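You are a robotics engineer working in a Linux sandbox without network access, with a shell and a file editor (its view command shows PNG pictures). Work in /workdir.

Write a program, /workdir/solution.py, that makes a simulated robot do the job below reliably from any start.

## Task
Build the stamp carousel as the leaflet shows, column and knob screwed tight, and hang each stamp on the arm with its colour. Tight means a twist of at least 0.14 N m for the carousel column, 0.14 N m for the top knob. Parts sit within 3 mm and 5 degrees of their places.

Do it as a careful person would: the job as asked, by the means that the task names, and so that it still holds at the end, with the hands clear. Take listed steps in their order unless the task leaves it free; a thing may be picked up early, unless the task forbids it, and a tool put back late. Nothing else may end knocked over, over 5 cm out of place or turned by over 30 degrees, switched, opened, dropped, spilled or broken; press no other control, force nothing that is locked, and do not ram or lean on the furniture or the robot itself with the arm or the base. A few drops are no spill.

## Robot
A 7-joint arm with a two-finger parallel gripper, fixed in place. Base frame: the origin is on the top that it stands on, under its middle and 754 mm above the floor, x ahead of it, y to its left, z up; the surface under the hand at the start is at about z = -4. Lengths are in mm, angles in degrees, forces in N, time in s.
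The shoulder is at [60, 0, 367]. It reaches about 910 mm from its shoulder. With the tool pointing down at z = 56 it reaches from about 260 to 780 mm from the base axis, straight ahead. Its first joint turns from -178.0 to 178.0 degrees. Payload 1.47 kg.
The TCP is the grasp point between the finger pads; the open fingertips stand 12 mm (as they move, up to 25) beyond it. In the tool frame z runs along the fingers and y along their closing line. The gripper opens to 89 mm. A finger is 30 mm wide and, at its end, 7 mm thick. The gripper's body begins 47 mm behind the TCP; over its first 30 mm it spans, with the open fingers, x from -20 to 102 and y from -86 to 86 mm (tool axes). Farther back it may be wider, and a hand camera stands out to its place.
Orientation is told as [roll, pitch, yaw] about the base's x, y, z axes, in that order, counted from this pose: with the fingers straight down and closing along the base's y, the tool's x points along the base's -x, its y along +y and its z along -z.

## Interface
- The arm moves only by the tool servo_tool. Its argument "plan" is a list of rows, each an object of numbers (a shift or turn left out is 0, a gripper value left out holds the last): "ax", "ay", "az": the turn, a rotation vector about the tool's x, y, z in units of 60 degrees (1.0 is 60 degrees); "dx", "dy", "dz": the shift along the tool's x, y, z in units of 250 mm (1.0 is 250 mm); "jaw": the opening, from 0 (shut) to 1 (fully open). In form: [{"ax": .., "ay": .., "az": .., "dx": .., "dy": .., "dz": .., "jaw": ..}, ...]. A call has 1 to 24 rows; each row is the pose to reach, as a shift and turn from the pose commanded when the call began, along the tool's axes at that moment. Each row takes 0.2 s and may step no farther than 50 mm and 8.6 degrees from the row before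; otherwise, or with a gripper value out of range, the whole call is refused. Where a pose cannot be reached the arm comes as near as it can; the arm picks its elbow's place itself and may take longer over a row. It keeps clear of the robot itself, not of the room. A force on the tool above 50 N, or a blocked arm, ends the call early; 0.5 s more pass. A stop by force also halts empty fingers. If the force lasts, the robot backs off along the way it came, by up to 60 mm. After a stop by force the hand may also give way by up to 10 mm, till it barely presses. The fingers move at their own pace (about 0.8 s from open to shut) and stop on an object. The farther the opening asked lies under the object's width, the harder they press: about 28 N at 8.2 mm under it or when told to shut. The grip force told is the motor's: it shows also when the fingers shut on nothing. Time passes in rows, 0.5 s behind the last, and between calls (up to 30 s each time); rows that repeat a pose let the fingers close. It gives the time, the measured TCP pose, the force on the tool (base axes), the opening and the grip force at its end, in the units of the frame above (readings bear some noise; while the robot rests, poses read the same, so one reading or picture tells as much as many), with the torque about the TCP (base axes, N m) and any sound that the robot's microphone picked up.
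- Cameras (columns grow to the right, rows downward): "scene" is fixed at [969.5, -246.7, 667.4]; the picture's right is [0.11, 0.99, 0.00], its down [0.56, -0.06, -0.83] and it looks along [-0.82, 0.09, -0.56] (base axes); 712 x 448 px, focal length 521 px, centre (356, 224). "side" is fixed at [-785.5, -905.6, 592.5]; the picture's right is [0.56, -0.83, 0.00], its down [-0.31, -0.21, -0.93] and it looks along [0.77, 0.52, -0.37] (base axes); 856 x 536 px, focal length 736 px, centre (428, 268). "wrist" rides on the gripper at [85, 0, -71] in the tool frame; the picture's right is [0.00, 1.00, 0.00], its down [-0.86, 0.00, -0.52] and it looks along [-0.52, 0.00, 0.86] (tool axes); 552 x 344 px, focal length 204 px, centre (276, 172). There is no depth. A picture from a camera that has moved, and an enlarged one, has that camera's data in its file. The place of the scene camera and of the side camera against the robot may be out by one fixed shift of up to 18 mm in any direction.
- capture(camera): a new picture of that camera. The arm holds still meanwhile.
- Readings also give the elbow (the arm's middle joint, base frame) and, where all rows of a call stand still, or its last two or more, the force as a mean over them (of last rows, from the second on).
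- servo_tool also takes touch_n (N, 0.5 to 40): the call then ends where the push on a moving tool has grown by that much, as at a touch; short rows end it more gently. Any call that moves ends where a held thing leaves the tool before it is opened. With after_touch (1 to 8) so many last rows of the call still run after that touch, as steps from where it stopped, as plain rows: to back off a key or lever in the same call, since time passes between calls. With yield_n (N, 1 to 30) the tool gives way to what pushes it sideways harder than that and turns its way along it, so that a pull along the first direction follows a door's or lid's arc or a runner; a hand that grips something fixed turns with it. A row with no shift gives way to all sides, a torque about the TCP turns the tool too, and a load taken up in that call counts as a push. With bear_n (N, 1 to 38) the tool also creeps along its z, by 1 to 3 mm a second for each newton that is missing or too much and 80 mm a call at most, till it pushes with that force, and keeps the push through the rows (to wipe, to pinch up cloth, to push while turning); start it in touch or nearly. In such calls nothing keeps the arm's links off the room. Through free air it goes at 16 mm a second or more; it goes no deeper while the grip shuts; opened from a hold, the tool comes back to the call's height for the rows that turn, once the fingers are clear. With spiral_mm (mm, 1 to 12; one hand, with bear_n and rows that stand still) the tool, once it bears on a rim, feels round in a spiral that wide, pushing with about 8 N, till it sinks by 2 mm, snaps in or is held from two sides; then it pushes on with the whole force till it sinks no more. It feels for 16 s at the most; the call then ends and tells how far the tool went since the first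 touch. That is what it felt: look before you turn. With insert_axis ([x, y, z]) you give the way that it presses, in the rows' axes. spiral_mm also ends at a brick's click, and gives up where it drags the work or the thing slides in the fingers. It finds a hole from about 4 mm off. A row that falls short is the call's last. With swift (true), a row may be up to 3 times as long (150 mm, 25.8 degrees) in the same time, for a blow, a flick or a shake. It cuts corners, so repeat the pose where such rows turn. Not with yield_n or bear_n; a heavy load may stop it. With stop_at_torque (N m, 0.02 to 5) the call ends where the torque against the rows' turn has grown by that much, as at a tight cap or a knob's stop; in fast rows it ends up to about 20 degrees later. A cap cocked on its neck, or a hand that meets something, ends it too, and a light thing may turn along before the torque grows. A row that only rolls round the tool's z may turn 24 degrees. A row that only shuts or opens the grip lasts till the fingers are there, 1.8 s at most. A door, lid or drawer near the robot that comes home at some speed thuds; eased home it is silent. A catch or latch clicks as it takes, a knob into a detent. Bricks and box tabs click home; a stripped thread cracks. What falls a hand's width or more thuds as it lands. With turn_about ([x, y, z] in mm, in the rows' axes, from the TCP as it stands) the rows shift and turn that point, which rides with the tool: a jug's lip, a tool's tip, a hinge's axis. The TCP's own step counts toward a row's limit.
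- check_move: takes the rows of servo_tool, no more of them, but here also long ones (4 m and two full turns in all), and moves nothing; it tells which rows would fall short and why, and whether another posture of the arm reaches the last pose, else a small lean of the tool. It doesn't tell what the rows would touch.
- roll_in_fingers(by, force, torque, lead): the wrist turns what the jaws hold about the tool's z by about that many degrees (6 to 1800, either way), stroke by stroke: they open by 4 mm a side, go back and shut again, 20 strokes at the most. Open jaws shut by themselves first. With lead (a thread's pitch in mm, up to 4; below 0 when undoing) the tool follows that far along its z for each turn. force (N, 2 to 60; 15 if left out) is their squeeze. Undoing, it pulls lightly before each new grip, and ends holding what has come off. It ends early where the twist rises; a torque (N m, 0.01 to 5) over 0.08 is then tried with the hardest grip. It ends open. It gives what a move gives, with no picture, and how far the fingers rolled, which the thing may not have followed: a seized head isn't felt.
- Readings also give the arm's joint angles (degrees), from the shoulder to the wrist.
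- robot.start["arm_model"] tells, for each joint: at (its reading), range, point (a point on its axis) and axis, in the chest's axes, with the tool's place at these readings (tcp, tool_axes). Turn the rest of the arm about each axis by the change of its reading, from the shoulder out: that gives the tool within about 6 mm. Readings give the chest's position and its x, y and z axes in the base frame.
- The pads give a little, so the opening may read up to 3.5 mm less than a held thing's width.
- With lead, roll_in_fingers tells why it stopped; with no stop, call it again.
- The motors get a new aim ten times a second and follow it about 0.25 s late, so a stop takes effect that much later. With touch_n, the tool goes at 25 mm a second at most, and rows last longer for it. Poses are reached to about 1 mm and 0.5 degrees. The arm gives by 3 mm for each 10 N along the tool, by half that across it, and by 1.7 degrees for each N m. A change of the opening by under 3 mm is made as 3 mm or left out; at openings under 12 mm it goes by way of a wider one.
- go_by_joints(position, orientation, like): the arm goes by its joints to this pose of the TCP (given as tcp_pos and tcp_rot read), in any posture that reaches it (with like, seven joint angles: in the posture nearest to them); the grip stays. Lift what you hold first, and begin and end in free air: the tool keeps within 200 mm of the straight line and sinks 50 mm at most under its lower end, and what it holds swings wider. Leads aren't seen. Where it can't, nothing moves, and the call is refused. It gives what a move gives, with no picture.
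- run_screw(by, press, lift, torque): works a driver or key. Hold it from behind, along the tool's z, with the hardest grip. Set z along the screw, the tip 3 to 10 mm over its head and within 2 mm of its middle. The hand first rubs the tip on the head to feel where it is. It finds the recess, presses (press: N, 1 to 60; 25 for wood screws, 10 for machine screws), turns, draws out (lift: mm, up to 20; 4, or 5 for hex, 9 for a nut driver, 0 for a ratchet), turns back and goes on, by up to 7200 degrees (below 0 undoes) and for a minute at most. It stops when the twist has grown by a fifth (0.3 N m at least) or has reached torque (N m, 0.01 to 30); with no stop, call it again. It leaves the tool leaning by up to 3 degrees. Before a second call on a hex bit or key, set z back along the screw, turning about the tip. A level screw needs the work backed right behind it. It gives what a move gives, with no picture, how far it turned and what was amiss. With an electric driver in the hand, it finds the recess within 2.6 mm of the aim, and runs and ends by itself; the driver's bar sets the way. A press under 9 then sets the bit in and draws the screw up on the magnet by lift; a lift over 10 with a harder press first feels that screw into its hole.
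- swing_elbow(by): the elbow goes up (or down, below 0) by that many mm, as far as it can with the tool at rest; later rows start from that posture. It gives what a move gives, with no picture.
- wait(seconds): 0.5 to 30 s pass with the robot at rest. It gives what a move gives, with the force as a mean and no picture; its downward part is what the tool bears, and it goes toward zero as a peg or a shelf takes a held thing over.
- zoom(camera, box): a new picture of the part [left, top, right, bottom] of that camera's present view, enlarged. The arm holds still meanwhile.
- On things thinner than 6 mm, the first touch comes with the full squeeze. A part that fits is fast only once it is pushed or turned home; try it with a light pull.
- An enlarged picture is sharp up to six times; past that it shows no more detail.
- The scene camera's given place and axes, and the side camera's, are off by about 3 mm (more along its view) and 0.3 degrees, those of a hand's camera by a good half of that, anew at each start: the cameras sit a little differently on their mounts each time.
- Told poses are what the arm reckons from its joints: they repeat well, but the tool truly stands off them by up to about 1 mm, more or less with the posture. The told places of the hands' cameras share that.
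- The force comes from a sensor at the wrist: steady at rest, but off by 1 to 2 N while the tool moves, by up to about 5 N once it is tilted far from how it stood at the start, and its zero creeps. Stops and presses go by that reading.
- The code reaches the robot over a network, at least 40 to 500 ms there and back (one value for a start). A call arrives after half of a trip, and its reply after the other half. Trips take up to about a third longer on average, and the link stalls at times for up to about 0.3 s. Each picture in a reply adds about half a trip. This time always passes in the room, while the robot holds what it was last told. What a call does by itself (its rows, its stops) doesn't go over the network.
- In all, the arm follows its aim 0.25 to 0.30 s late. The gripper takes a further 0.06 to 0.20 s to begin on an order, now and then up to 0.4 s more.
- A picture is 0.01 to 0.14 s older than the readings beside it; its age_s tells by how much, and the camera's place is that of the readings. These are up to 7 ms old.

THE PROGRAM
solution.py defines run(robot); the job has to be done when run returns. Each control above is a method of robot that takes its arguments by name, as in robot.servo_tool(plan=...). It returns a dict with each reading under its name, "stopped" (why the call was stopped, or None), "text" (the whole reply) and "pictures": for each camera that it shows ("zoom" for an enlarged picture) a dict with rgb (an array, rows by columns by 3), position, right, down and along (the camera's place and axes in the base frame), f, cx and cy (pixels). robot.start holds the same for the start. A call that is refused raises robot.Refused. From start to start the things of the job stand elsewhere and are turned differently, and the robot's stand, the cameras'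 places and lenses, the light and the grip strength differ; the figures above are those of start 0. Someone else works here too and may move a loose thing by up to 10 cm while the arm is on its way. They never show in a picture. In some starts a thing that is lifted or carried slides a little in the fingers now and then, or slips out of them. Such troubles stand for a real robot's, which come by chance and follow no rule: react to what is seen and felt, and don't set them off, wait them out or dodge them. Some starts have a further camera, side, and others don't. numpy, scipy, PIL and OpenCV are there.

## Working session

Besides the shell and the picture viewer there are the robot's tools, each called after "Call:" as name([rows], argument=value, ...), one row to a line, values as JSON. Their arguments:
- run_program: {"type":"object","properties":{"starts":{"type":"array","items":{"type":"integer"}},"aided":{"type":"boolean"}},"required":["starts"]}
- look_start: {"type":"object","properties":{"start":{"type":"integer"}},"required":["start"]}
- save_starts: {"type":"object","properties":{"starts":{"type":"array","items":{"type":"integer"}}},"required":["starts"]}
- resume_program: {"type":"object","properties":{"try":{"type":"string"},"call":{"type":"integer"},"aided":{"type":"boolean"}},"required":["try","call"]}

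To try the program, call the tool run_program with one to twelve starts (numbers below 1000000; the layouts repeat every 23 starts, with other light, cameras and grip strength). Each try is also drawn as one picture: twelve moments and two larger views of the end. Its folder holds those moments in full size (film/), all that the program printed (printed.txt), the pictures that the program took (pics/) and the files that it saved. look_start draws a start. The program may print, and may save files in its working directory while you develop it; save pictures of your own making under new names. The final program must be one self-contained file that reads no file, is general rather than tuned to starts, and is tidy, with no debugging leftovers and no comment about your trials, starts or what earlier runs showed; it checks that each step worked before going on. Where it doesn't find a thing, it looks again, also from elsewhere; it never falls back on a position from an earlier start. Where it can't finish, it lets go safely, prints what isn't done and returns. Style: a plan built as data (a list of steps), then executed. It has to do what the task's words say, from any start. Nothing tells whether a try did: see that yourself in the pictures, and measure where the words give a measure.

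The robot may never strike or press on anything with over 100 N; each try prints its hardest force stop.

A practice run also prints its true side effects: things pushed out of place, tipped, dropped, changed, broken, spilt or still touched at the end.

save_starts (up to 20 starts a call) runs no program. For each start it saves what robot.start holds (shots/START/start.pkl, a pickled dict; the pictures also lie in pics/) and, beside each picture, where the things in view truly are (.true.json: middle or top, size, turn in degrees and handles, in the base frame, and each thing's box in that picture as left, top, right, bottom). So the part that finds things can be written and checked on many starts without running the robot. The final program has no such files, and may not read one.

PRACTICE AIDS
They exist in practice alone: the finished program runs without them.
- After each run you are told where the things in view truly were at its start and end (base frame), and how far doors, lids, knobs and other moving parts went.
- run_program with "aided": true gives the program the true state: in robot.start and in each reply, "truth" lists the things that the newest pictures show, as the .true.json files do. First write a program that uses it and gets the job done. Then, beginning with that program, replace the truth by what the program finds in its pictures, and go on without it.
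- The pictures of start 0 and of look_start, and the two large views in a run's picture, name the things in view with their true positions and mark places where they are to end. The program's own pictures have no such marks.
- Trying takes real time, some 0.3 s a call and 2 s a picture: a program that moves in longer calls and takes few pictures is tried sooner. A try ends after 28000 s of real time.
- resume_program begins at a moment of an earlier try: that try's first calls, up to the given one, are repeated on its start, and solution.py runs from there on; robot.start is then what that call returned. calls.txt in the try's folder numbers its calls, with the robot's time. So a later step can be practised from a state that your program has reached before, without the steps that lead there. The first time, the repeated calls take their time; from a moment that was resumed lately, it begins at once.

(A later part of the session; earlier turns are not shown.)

Call:
run_program(starts=[0,1,2,3,4,5,6,7,8,9,12,14], aided=true)

```text
start 0: the program ran to its end; ended at 57 s after 87 calls; force stops 0; side effects: none; picture: runs/011_start0/film.png
truly, at the start (base frame, mm): carousel foot middle [224.0, -161.0, 10.0], turned -98.0 degrees; spacer tube middle [260.0, 200.0, 44.0], turned -95.0 degrees; round stamp middle [124.0, -357.0, 30.0], turned -137.0 degrees; round stamp middle [133.0, -474.0, 30.0], turned 133.0 degrees; round stamp middle [238.0, -593.0, 30.0], turned 47.0 degrees; round stamp middle [283.0, -504.0, 30.0], turned -113.0 degrees; large wheel middle [262.0, 36.0, 7.0], turned -75.0 degrees; round stamp middle [33.0, -534.0, 30.0], turned -173.0 degrees; round stamp middle [361.0, -194.0, 30.0], turned 158.0 degrees; round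 stamp middle [170.0, -625.0, 30.0], turned 112.0 degrees; round stamp middle [340.0, -238.0, 30.0], turned -110.0 degrees; small wheel middle [315.0, -386.0, 7.0], turned -90.0 degrees; carousel column middle [200.0, 206.0, 109.0], turned -95.0 degrees; top knob middle [304.0, 281.0, 7.0], turned -103.0 degrees; neighbouring cable flap middle [486.0, -438.0, 36.0], turned to 89.4 degrees (shut 0.0, open 105.0)
truly, at the end (base frame, mm): carousel foot middle [224.0, -161.0, 10.0], turned -98.0 degrees; spacer tube middle [260.0, 200.0, 44.0], turned -95.0 degrees; round stamp middle [124.0, -357.0, 30.0], turned -137.0 degrees; round stamp middle [133.0, -474.0, 30.0], turned 133.0 degrees; round stamp middle [238.0, -593.0, 30.0], turned 47.0 degrees; round stamp middle [283.0, -504.0, 30.0], turned -113.0 degrees; large wheel middle [262.0, 36.0, 7.0], turned -75.0 degrees; round stamp middle [33.0, -534.0, 30.0], turned -173.0 degrees; round stamp middle [361.0, -194.0, 30.0], turned 158.0 degrees; round stamp middle [170.0, -625.0, 30.0], turned 112.0 degrees; round stamp middle [340.0, -238.0, 30.0], turned -110.0 degrees; small wheel middle [315.0, -386.0, 7.0], turned -90.0 degrees; carousel column middle [200.0, 206.0, 109.0], turned -95.0 degrees; top knob middle [304.0, 281.0, 7.0], turned -103.0 degrees; leaflet middle [501.0, 59.0, 129.0], turned -101.0 degrees; peg board middle [260.0, 200.0, 12.0], turned -95.0 degrees
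truly, parts that move: neighbouring cable flap turns from 0 (shut) to 105 (open) degrees: 89.4 at the start, 89.4 to 89.4 on the way, 89.4 at the end

start 1: the program ran to its end; ended at 82 s after 91 calls; force stops 0; side effects: none; picture: runs/011_start1/film.png
truly, at the start (base frame, mm): carousel foot middle [230.0, -197.0, 13.0], turned -116.0 degrees; spacer tube middle [284.0, 189.0, 47.0], turned -103.0 degrees; round stamp middle [172.0, -547.0, 32.0], turned -78.0 degrees; round stamp middle [2.0, -221.0, 32.0], turned 173.0 degrees; round stamp middle [-40.0, -415.0, 32.0], turned -88.0 degrees; round stamp middle [71.0, -319.0, 32.0], turned 71.0 degrees; large wheel middle [274.0, 26.0, 10.0], turned -82.0 degrees; round stamp middle [108.0, -467.0, 32.0], turned -122.0 degrees; round stamp middle [119.0, -603.0, 32.0], turned 42.0 degrees; round stamp middle [167.0, -459.0, 32.0], turned -72.0 degrees; round stamp middle [-54.0, -511.0, 32.0], turned 57.0 degrees; small wheel middle [183.0, -361.0, 10.0], turned -112.0 degrees; carousel column middle [226.0, 203.0, 111.0], turned -103.0 degrees; top knob middle [353.0, 254.0, 9.0], turned -113.0 degrees; leaflet middle [520.0, 27.0, 132.0], turned -102.0 degrees
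truly, at the end (base frame, mm): carousel foot middle [230.0, -197.0, 13.0], turned -116.0 degrees; spacer tube middle [284.0, 189.0, 47.0], turned -103.0 degrees; round stamp middle [172.0, -547.0, 32.0], turned -78.0 degrees; round stamp middle [2.0, -221.0, 32.0], turned 173.0 degrees; round stamp middle [-40.0, -415.0, 32.0], turned -88.0 degrees; round stamp middle [71.0, -319.0, 32.0], turned 71.0 degrees; large wheel middle [274.0, 26.0, 10.0], turned -82.0 degrees; round stamp middle [108.0, -467.0, 32.0], turned -122.0 degrees; round stamp middle [119.0, -603.0, 32.0], turned 42.0 degrees; round stamp middle [167.0, -459.0, 32.0], turned -72.0 degrees; round stamp middle [-54.0, -511.0, 32.0], turned 57.0 degrees; small wheel middle [183.0, -361.0, 10.0], turned -112.0 degrees; carousel column middle [226.0, 203.0, 111.0], turned -103.0 degrees; top knob middle [353.0, 254.0, 9.0], turned -113.0 degrees

start 2: the program ran to its end; ended at 43 s after 86 calls; force stops 0; side effects: none; picture: runs/011_start2/film.png
truly, at the start (base frame, mm): carousel foot middle [269.0, -98.0, 12.0], turned -85.0 degrees; spacer tube middle [168.0, 275.0, 46.0], turned -83.0 degrees; round stamp middle [210.0, -593.0, 31.0], turned 99.0 degrees; round stamp middle [169.0, -210.0, 31.0], turned -121.0 degrees; round stamp middle [82.0, -272.0, 31.0], turned -162.0 degrees; round stamp middle [267.0, -599.0, 31.0], turned -163.0 degrees; large wheel middle [216.0, 121.0, 9.0], turned -73.0 degrees; round stamp middle [237.0, -340.0, 31.0], turned -100.0 degrees; round stamp middle [386.0, -164.0, 31.0], turned -99.0 degrees; round stamp middle [309.0, -417.0, 31.0], turned 173.0 degrees; round stamp middle [319.0, -477.0, 31.0], turned 119.0 degrees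; small wheel middle [351.0, -279.0, 9.0], turned -179.0 degrees; carousel column middle [108.0, 267.0, 110.0], turned -83.0 degrees; top knob middle [57.0, 285.0, 8.0], turned -37.0 degrees; neighbouring cable flap middle [583.0, -308.0, 37.0], turned to 90.8 degrees (shut 0.0, open 105.0); leaflet middle [479.0, 163.0, 130.0], turned -85.0 degrees
truly, at the end (base frame, mm): carousel foot middle [269.0, -98.0, 12.0], turned -85.0 degrees; spacer tube middle [168.0, 275.0, 46.0], turned -83.0 degrees; round stamp middle [210.0, -593.0, 31.0], turned 99.0 degrees; round stamp middle [169.0, -210.0, 31.0], turned -121.0 degrees; round stamp middle [82.0, -272.0, 31.0], turned -162.0 degrees; round stamp middle [267.0, -599.0, 31.0], turned -163.0 degrees; large wheel middle [216.0, 121.0, 9.0], turned -73.0 degrees; round stamp middle [237.0, -340.0, 31.0], turned -100.0 degrees; round stamp middle [386.0, -164.0, 31.0], turned -99.0 degrees; round stamp middle [309.0, -417.0, 31.0], turned 173.0 degrees; round stamp middle [319.0, -477.0, 31.0], turned 119.0 degrees; small wheel middle [351.0, -279.0, 9.0], turned -179.0 degrees; carousel column middle [108.0, 267.0, 110.0], turned -83.0 degrees; top knob middle [57.0, 285.0, 8.0], turned -37.0 degrees; leaflet middle [479.0, 163.0, 130.0], turned -85.0 degrees; neighbouring cable flap middle [583.0, -308.0, 37.0], turned to 90.8 degrees (shut 0.0, open 105.0)
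truly, parts that move: neighbouring cable flap turns from 0 (shut) to 105 (open) degrees: 90.8 at the start, 90.8 to 90.8 on the way, 90.8 at the end

start 3: the program ran to its end; ended at 92 s after 87 calls; force stops 0; side effects: none; picture: runs/011_start3/film.png
truly, at the start (base frame, mm): carousel foot middle [229.0, -193.0, 14.0], turned -103.0 degrees; spacer tube middle [275.0, 196.0, 48.0], turned -98.0 degrees; round stamp middle [-27.0, -395.0, 33.0], turned -71.0 degrees; round stamp middle [358.0, -218.0, 33.0], turned -91.0 degrees; round stamp middle [48.0, -518.0, 33.0], turned 24.0 degrees; round stamp middle [196.0, -451.0, 33.0], turned -21.0 degrees; large wheel middle [252.0, 33.0, 11.0], turned -60.0 degrees; round stamp middle [232.0, -520.0, 33.0], turned 160.0 degrees; round stamp middle [211.0, -337.0, 33.0], turned 173.0 degrees; round stamp middle [173.0, -557.0, 33.0], turned 102.0 degrees; round stamp middle [72.0, -382.0, 33.0], turned -126.0 degrees; small wheel middle [330.0, -374.0, 11.0], turned -72.0 degrees; carousel column middle [215.0, 204.0, 112.0], turned -98.0 degrees; top knob middle [303.0, 258.0, 10.0], turned 59.0 degrees; neighbouring cable flap middle [525.0, -448.0, 39.0], turned to 97.2 degrees (shut 0.0, open 105.0)
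truly, at the end (base frame, mm): carousel foot middle [229.0, -193.0, 14.0], turned -103.0 degrees; spacer tube middle [275.0, 196.0, 48.0], turned -98.0 degrees; round stamp middle [-27.0, -395.0, 33.0], turned -71.0 degrees; round stamp middle [358.0, -218.0, 33.0], turned -91.0 degrees; round stamp middle [48.0, -518.0, 33.0], turned 24.0 degrees; round stamp middle [196.0, -451.0, 33.0], turned -21.0 degrees; large wheel middle [252.0, 33.0, 11.0], turned -60.0 degrees; round stamp middle [232.0, -520.0, 33.0], turned 160.0 degrees; round stamp middle [211.0, -337.0, 33.0], turned 173.0 degrees; round stamp middle [173.0, -557.0, 33.0], turned 102.0 degrees; round stamp middle [72.0, -382.0, 33.0], turned -126.0 degrees; small wheel middle [330.0, -374.0, 11.0], turned -72.0 degrees; carousel column middle [215.0, 204.0, 112.0], turned -98.0 degrees; top knob middle [303.0, 258.0, 10.0], turned 59.0 degrees; leaflet middle [513.0, 50.0, 132.0], turned -100.0 degrees; neighbouring cable flap middle [525.0, -448.0, 39.0], turned to 97.2 degrees (shut 0.0, open 105.0)
truly, parts that move: neighbouring cable flap turns from 0 (shut) to 105 (open) degrees: 97.2 at the start, 97.2 to 97.2 on the way, 97.2 at the end

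start 4: the program ran to its end; ended at 48 s after 90 calls; force stops 0; side effects: none; picture: runs/011_start4/film.png
truly, at the start (base frame, mm): carousel foot middle [277.0, -259.0, 13.0], turned -89.0 degrees; spacer tube middle [297.0, 96.0, 47.0], turned -91.0 degrees; round stamp middle [380.0, -769.0, 32.0], turned 22.0 degrees; round stamp middle [141.0, -288.0, 32.0], turned -75.0 degrees; round stamp middle [80.0, -574.0, 32.0], turned 22.0 degrees; round stamp middle [338.0, -621.0, 32.0], turned 152.0 degrees; large wheel middle [258.0, -61.0, 10.0], turned -70.0 degrees; round stamp middle [67.0, -398.0, 32.0], turned -166.0 degrees; round stamp middle [117.0, -344.0, 32.0], turned -159.0 degrees; round stamp middle [270.0, -723.0, 32.0], turned -21.0 degrees; round stamp middle [211.0, -479.0, 32.0], turned 88.0 degrees; small wheel middle [355.0, -460.0, 10.0], turned -45.0 degrees; carousel column middle [237.0, 97.0, 111.0], turned -91.0 degrees; top knob middle [278.0, 153.0, 9.0], turned -160.0 degrees
truly, at the end (base frame, mm): carousel foot middle [277.0, -259.0, 13.0], turned -89.0 degrees; spacer tube middle [297.0, 96.0, 47.0], turned -91.0 degrees; round stamp middle [380.0, -769.0, 32.0], turned 22.0 degrees; round stamp middle [141.0, -288.0, 32.0], turned -75.0 degrees; round stamp middle [80.0, -574.0, 32.0], turned 22.0 degrees; round stamp middle [338.0, -621.0, 32.0], turned 152.0 degrees; large wheel middle [258.0, -61.0, 10.0], turned -70.0 degrees; round stamp middle [67.0, -398.0, 32.0], turned -166.0 degrees; round stamp middle [117.0, -344.0, 32.0], turned -159.0 degrees; round stamp middle [270.0, -723.0, 32.0], turned -21.0 degrees; round stamp middle [211.0, -479.0, 32.0], turned 88.0 degrees; small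 wheel middle [355.0, -460.0, 10.0], turned -45.0 degrees; carousel column middle [237.0, 97.0, 111.0], turned -91.0 degrees; top knob middle [278.0, 153.0, 9.0], turned -160.0 degrees; leaflet middle [524.0, -20.0, 131.0], turned -90.0 degrees; peg board middle [297.0, 96.0, 14.0], turned -91.0 degrees

start 5: the program ran to its end; ended at 48 s after 88 calls; force stops 0; side effects: none; picture: runs/011_start5/film.png
truly, at the start (base frame, mm): carousel foot middle [440.0, -70.0, 8.0], turned -149.0 degrees; spacer tube middle [725.0, 211.0, 42.0], turned -134.0 degrees; round stamp middle [219.0, -112.0, 28.0], turned -82.0 degrees; round stamp middle [-1.0, -198.0, 28.0], turned 108.0 degrees; round stamp middle [93.0, -194.0, 28.0], turned -155.0 degrees; round stamp middle [150.0, -159.0, 28.0], turned 65.0 degrees; large wheel middle [597.0, 52.0, 5.0], turned -134.0 degrees; round stamp middle [446.0, -213.0, 28.0], turned -165.0 degrees; round stamp middle [341.0, -183.0, 28.0], turned -1.0 degrees; round stamp middle [206.0, -225.0, 28.0], turned 81.0 degrees; round stamp middle [304.0, 7.0, 28.0], turned 61.0 degrees; small wheel middle [117.0, -302.0, 5.0], turned -143.0 degrees; carousel column middle [681.0, 253.0, 106.0], turned -134.0 degrees; top knob middle [813.0, 108.0, 5.0], turned 100.0 degrees; neighbouring cable flap middle [390.0, -449.0, 33.0], turned to 100.0 degrees (shut 0.0, open 105.0)
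truly, at the end (base frame, mm): carousel foot middle [440.0, -70.0, 8.0], turned -149.0 degrees; spacer tube middle [725.0, 211.0, 42.0], turned -134.0 degrees; round stamp middle [219.0, -112.0, 28.0], turned -82.0 degrees; round stamp middle [-1.0, -198.0, 28.0], turned 108.0 degrees; round stamp middle [93.0, -194.0, 28.0], turned -155.0 degrees; round stamp middle [150.0, -159.0, 28.0], turned 65.0 degrees; large wheel middle [597.0, 52.0, 5.0], turned -134.0 degrees; round stamp middle [446.0, -213.0, 28.0], turned -165.0 degrees; round stamp middle [341.0, -183.0, 28.0], turned -1.0 degrees; round stamp middle [206.0, -225.0, 28.0], turned 81.0 degrees; round stamp middle [304.0, 7.0, 28.0], turned 61.0 degrees; small wheel middle [117.0, -302.0, 5.0], turned -143.0 degrees; carousel column middle [681.0, 253.0, 106.0], turned -134.0 degrees; top knob middle [813.0, 108.0, 5.0], turned 100.0 degrees; leaflet middle [782.0, -132.0, 127.0], turned -151.0 degrees; neighbouring cable flap middle [390.0, -449.0, 33.0], turned to 100.0 degrees (shut 0.0, open 105.0)
truly, parts that move: neighbouring cable flap turns from 0 (shut) to 105 (open) degrees: 100 at the start, 100 to 100 on the way, 100 at the end

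start 6: the program ran to its end; ended at 62 s after 91 calls; force stops 0; side effects: none; picture: runs/011_start6/film.png
truly, at the start (base frame, mm): carousel foot middle [293.0, -125.0, 5.0], turned -57.0 degrees; spacer tube middle [232.0, 268.0, 39.0], turned -86.0 degrees; round stamp middle [451.0, -172.0, 25.0], turned 117.0 degrees; round stamp middle [236.0, -414.0, 25.0], turned -163.0 degrees; round stamp middle [345.0, -392.0, 25.0], turned -137.0 degrees; round stamp middle [302.0, -295.0, 25.0], turned -164.0 degrees; large wheel middle [251.0, 100.0, 2.0], turned -56.0 degrees; round stamp middle [217.0, -321.0, 25.0], turned -17.0 degrees; round stamp middle [377.0, -553.0, 25.0], turned -102.0 degrees; round stamp middle [376.0, -487.0, 25.0], turned 55.0 degrees; round stamp middle [487.0, -538.0, 25.0], turned -53.0 degrees; small wheel middle [454.0, -329.0, 2.0], turned -35.0 degrees; carousel column middle [172.0, 264.0, 104.0], turned -86.0 degrees; top knob middle [295.0, 360.0, 2.0], turned 116.0 degrees; leaflet middle [477.0, 194.0, 124.0], turned -79.0 degrees; peg board middle [232.0, 268.0, 7.0], turned -86.0 degrees
truly, at the end (base frame, mm): carousel foot middle [293.0, -125.0, 5.0], turned -57.0 degrees; spacer tube middle [232.0, 268.0, 39.0], turned -86.0 degrees; round stamp middle [451.0, -172.0, 25.0], turned 117.0 degrees; round stamp middle [236.0, -414.0, 25.0], turned -163.0 degrees; round stamp middle [345.0, -392.0, 25.0], turned -137.0 degrees; round stamp middle [302.0, -295.0, 25.0], turned -164.0 degrees; large wheel middle [251.0, 100.0, 2.0], turned -56.0 degrees; round stamp middle [217.0, -321.0, 25.0], turned -17.0 degrees; round stamp middle [377.0, -553.0, 25.0], turned -102.0 degrees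; round stamp middle [376.0, -487.0, 25.0], turned 55.0 degrees; round stamp middle [487.0, -538.0, 25.0], turned -53.0 degrees; small wheel middle [454.0, -329.0, 2.0], turned -35.0 degrees; carousel column middle [172.0, 264.0, 104.0], turned -86.0 degrees; top knob middle [295.0, 360.0, 2.0], turned 116.0 degrees; leaflet middle [477.0, 194.0, 124.0], turned -79.0 degrees; neighbouring cable flap middle [646.0, -268.0, 31.0], turned to 92.1 degrees (shut 0.0, open 105.0)
truly, parts that move: neighbouring cable flap turns from 0 (shut) to 105 (open) degrees: 92.1 at the start, 92.1 to 92.1 on the way, 92.1 at the end

start 7: the program ran to its end; ended at 75 s after 90 calls; force stops 0; side effects: none; picture: runs/011_start7/film.png
truly, at the start (base frame, mm): carousel foot middle [298.0, -76.0, 5.0], turned -82.0 degrees; spacer tube middle [263.0, 301.0, 39.0], turned -79.0 degrees; round stamp middle [269.0, -272.0, 25.0], turned 133.0 degrees; round stamp middle [243.0, -534.0, 25.0], turned 151.0 degrees; round stamp middle [438.0, -493.0, 25.0], turned -152.0 degrees; round stamp middle [324.0, -375.0, 25.0], turned -146.0 degrees; large wheel middle [229.0, 138.0, 2.0], turned -63.0 degrees; round stamp middle [415.0, -369.0, 25.0], turned 151.0 degrees; round stamp middle [181.0, -133.0, 25.0], turned 4.0 degrees; round stamp middle [344.0, -221.0, 25.0], turned 42.0 degrees; round stamp middle [138.0, -269.0, 25.0], turned -146.0 degrees; small wheel middle [470.0, -231.0, 2.0], turned 58.0 degrees; carousel column middle [204.0, 290.0, 103.0], turned -79.0 degrees; top knob middle [114.0, 306.0, 2.0], turned 29.0 degrees; neighbouring cable flap middle [647.0, -253.0, 31.0], turned to 92.1 degrees (shut 0.0, open 105.0)
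truly, at the end (base frame, mm): carousel foot middle [298.0, -76.0, 5.0], turned -82.0 degrees; spacer tube middle [263.0, 301.0, 39.0], turned -79.0 degrees; round stamp middle [269.0, -272.0, 25.0], turned 133.0 degrees; round stamp middle [243.0, -534.0, 25.0], turned 151.0 degrees; round stamp middle [438.0, -493.0, 25.0], turned -152.0 degrees; round stamp middle [324.0, -375.0, 25.0], turned -146.0 degrees; large wheel middle [229.0, 138.0, 2.0], turned -63.0 degrees; round stamp middle [415.0, -369.0, 25.0], turned 151.0 degrees; round stamp middle [181.0, -133.0, 25.0], turned 4.0 degrees; round stamp middle [344.0, -221.0, 25.0], turned 42.0 degrees; round stamp middle [138.0, -269.0, 25.0], turned -146.0 degrees; small wheel middle [470.0, -231.0, 2.0], turned 58.0 degrees; carousel column middle [204.0, 290.0, 103.0], turned -79.0 degrees; top knob middle [114.0, 306.0, 2.0], turned 29.0 degrees; leaflet middle [487.0, 242.0, 124.0], turned -82.0 degrees; peg board middle [263.0, 301.0, 7.0], turned -79.0 degrees
truly, parts that move: neighbouring cable flap turns from 0 (shut) to 105 (open) degrees: 92.1 at the start, 92.1 to 92.1 on the way, 92.1 at the end

start 8: the program ran to its end; ended at 55 s after 88 calls; force stops 0; side effects: none; picture: runs/011_start8/film.png
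truly, at the start (base frame, mm): carousel foot middle [330.0, 111.0, 10.0], turned -53.0 degrees; spacer tube middle [67.0, 337.0, 44.0], turned -63.0 degrees; round stamp middle [400.0, -149.0, 30.0], turned 122.0 degrees; round stamp middle [300.0, -54.0, 30.0], turned 5.0 degrees; round stamp middle [431.0, -205.0, 30.0], turned -52.0 degrees; round stamp middle [307.0, -137.0, 30.0], turned -117.0 degrees; large wheel middle [207.0, 249.0, 7.0], turned -42.0 degrees; round stamp middle [532.0, -231.0, 30.0], turned -32.0 degrees; round stamp middle [430.0, -300.0, 30.0], turned -167.0 degrees; round stamp middle [540.0, -357.0, 30.0], turned -31.0 degrees; round stamp middle [493.0, -257.0, 30.0], turned -70.0 degrees; small wheel middle [500.0, -88.0, 7.0], turned -65.0 degrees; carousel column middle [13.0, 310.0, 109.0], turned -63.0 degrees; top knob middle [130.0, 474.0, 7.0], turned -73.0 degrees; neighbouring cable flap middle [703.0, 67.0, 36.0], turned to 95.6 degrees (shut 0.0, open 105.0)
truly, at the end (base frame, mm): carousel foot middle [330.0, 111.0, 10.0], turned -53.0 degrees; spacer tube middle [67.0, 337.0, 44.0], turned -63.0 degrees; round stamp middle [400.0, -149.0, 30.0], turned 122.0 degrees; round stamp middle [300.0, -54.0, 30.0], turned 5.0 degrees; round stamp middle [431.0, -205.0, 30.0], turned -52.0 degrees; round stamp middle [307.0, -137.0, 30.0], turned -117.0 degrees; large wheel middle [207.0, 249.0, 7.0], turned -42.0 degrees; round stamp middle [532.0, -231.0, 30.0], turned -32.0 degrees; round stamp middle [430.0, -300.0, 30.0], turned -167.0 degrees; round stamp middle [540.0, -357.0, 30.0], turned -31.0 degrees; round stamp middle [493.0, -257.0, 30.0], turned -70.0 degrees; small wheel middle [500.0, -88.0, 7.0], turned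 -65.0 degrees; carousel column middle [13.0, 310.0, 109.0], turned -63.0 degrees; top knob middle [130.0, 474.0, 7.0], turned -73.0 degrees; leaflet middle [357.0, 404.0, 129.0], turned -52.0 degrees; peg board middle [67.0, 337.0, 12.0], turned -63.0 degrees
truly, parts that move: neighbouring cable flap turns from 0 (shut) to 105 (open) degrees: 95.6 at the start, 95.6 to 95.6 on the way, 95.6 at the end

start 9: the program ran to its end; ended at 66 s after 89 calls; force stops 0; side effects: none; picture: runs/011_start9/film.png
truly, at the start (base frame, mm): carousel foot middle [436.0, -194.0, 13.0], turned -53.0 degrees; spacer tube middle [226.0, 128.0, 47.0], turned -63.0 degrees; round stamp middle [658.0, -445.0, 33.0], turned 127.0 degrees; round stamp middle [470.0, -561.0, 33.0], turned 38.0 degrees; round stamp middle [736.0, -478.0, 33.0], turned -127.0 degrees; round stamp middle [635.0, -178.0, 33.0], turned 115.0 degrees; large wheel middle [272.0, -57.0, 10.0], turned -23.0 degrees; round stamp middle [584.0, -423.0, 33.0], turned -96.0 degrees; round stamp middle [345.0, -330.0, 33.0], turned 177.0 degrees; round stamp middle [482.0, -374.0, 33.0], turned 90.0 degrees; round stamp middle [728.0, -409.0, 33.0], turned 37.0 degrees; small wheel middle [672.0, -298.0, 10.0], turned 42.0 degrees; carousel column middle [172.0, 101.0, 111.0], turned -63.0 degrees; top knob middle [308.0, 201.0, 10.0], turned -128.0 degrees; leaflet middle [499.0, 169.0, 132.0], turned -52.0 degrees; peg board middle [226.0, 128.0, 15.0], turned -63.0 degrees
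truly, at the end (base frame, mm): carousel foot middle [436.0, -194.0, 13.0], turned -53.0 degrees; spacer tube middle [226.0, 128.0, 47.0], turned -63.0 degrees; round stamp middle [658.0, -445.0, 33.0], turned 127.0 degrees; round stamp middle [470.0, -561.0, 33.0], turned 38.0 degrees; round stamp middle [736.0, -478.0, 33.0], turned -127.0 degrees; round stamp middle [635.0, -178.0, 33.0], turned 115.0 degrees; large wheel middle [272.0, -57.0, 10.0], turned -23.0 degrees; round stamp middle [584.0, -423.0, 33.0], turned -96.0 degrees; round stamp middle [345.0, -330.0, 33.0], turned 177.0 degrees; round stamp middle [482.0, -374.0, 33.0], turned 90.0 degrees; round stamp middle [728.0, -409.0, 33.0], turned 37.0 degrees; small wheel middle [672.0, -298.0, 10.0], turned 42.0 degrees; carousel column middle [172.0, 101.0, 111.0], turned -63.0 degrees; top knob middle [308.0, 201.0, 10.0], turned -128.0 degrees; leaflet middle [499.0, 169.0, 132.0], turned -52.0 degrees; peg board middle [226.0, 128.0, 15.0], turned -63.0 degrees

start 12: the program ran to its end; ended at 54 s after 87 calls; force stops 0; side effects: none; picture: runs/011_start12/film.png
truly, at the start (base frame, mm): carousel foot middle [224.0, -160.0, 9.0], turned -101.0 degrees; spacer tube middle [247.0, 198.0, 43.0], turned -101.0 degrees; round stamp middle [-36.0, -391.0, 29.0], turned -76.0 degrees; round stamp middle [276.0, -479.0, 29.0], turned 45.0 degrees; round stamp middle [119.0, -525.0, 29.0], turned 166.0 degrees; round stamp middle [27.0, -383.0, 29.0], turned 157.0 degrees; large wheel middle [240.0, 36.0, 6.0], turned -77.0 degrees; round stamp middle [253.0, -553.0, 29.0], turned 28.0 degrees; round stamp middle [-142.0, -411.0, 29.0], turned 157.0 degrees; round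 stamp middle [140.0, -477.0, 29.0], turned -149.0 degrees; round stamp middle [15.0, -223.0, 29.0], turned 95.0 degrees; small wheel middle [231.0, -340.0, 6.0], turned -103.0 degrees; carousel column middle [188.0, 209.0, 108.0], turned -101.0 degrees; top knob middle [258.0, 253.0, 6.0], turned -3.0 degrees; neighbouring cable flap middle [466.0, -452.0, 34.0], turned to 103.2 degrees (shut 0.0, open 105.0); leaflet middle [502.0, 64.0, 128.0], turned -105.0 degrees
truly, at the end (base frame, mm): carousel foot middle [224.0, -160.0, 9.0], turned -101.0 degrees; spacer tube middle [247.0, 198.0, 43.0], turned -101.0 degrees; round stamp middle [-36.0, -391.0, 29.0], turned -76.0 degrees; round stamp middle [276.0, -479.0, 29.0], turned 45.0 degrees; round stamp middle [119.0, -525.0, 29.0], turned 166.0 degrees; round stamp middle [27.0, -383.0, 29.0], turned 157.0 degrees; large wheel middle [240.0, 36.0, 6.0], turned -77.0 degrees; round stamp middle [253.0, -553.0, 29.0], turned 28.0 degrees; round stamp middle [-142.0, -411.0, 29.0], turned 157.0 degrees; round stamp middle [140.0, -477.0, 29.0], turned -149.0 degrees; round stamp middle [15.0, -223.0, 29.0], turned 95.0 degrees; small wheel middle [231.0, -340.0, 6.0], turned -103.0 degrees; carousel column middle [188.0, 209.0, 108.0], turned -101.0 degrees; top knob middle [258.0, 253.0, 6.0], turned -3.0 degrees; leaflet middle [502.0, 64.0, 128.0], turned -105.0 degrees; peg board middle [247.0, 198.0, 11.0], turned -101.0 degrees
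truly, parts that move: neighbouring cable flap turns from 0 (shut) to 105 (open) degrees: 103.2 at the start, 103.2 to 103.2 on the way, 103.2 at the end

start 14: the program ran to its end; ended at 44 s after 89 calls; force stops 0; side effects: none; picture: runs/011_start14/film.png
truly, at the start (base frame, mm): carousel foot middle [274.0, -86.0, 13.0], turned -98.0 degrees; spacer tube middle [277.0, 287.0, 47.0], turned -102.0 degrees; round stamp middle [177.0, -438.0, 32.0], turned 77.0 degrees; round stamp middle [57.0, -276.0, 32.0], turned 63.0 degrees; round stamp middle [182.0, -222.0, 32.0], turned 159.0 degrees; round stamp middle [294.0, -361.0, 32.0], turned 134.0 degrees; large wheel middle [260.0, 120.0, 10.0], turned -72.0 degrees; round stamp middle [223.0, -479.0, 32.0], turned 63.0 degrees; round stamp middle [241.0, -435.0, 32.0], turned 158.0 degrees; round stamp middle [190.0, -340.0, 32.0], turned -134.0 degrees; round stamp middle [303.0, -483.0, 32.0], turned 89.0 degrees; small wheel middle [300.0, -256.0, 10.0], turned 90.0 degrees; carousel column middle [219.0, 299.0, 111.0], turned -102.0 degrees; top knob middle [348.0, 314.0, 16.0], turned -53.0 degrees; leaflet middle [528.0, 129.0, 131.0], turned -100.0 degrees; peg board middle [277.0, 287.0, 14.0], turned -102.0 degrees
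truly, at the end (base frame, mm): carousel foot middle [274.0, -86.0, 13.0], turned -98.0 degrees; spacer tube middle [277.0, 287.0, 47.0], turned -102.0 degrees; round stamp middle [177.0, -438.0, 32.0], turned 77.0 degrees; round stamp middle [57.0, -276.0, 32.0], turned 63.0 degrees; round stamp middle [182.0, -222.0, 32.0], turned 159.0 degrees; round stamp middle [294.0, -361.0, 32.0], turned 134.0 degrees; large wheel middle [260.0, 120.0, 10.0], turned -72.0 degrees; round stamp middle [223.0, -479.0, 32.0], turned 63.0 degrees; round stamp middle [241.0, -435.0, 32.0], turned 158.0 degrees; round stamp middle [190.0, -340.0, 32.0], turned -134.0 degrees; round stamp middle [303.0, -483.0, 32.0], turned 89.0 degrees; small wheel middle [300.0, -256.0, 10.0], turned 90.0 degrees; carousel column middle [219.0, 299.0, 111.0], turned -102.0 degrees; top knob middle [348.0, 314.0, 16.0], turned -53.0 degrees; leaflet middle [528.0, 129.0, 131.0], turned -100.0 degrees; neighbouring cable flap middle [530.0, -365.0, 38.0], turned to 92.0 degrees (shut 0.0, open 105.0)
truly, parts that move: neighbouring cable flap turns from 0 (shut) to 105 (open) degrees: 92 at the start, 92 to 92 on the way, 92 at the end
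```

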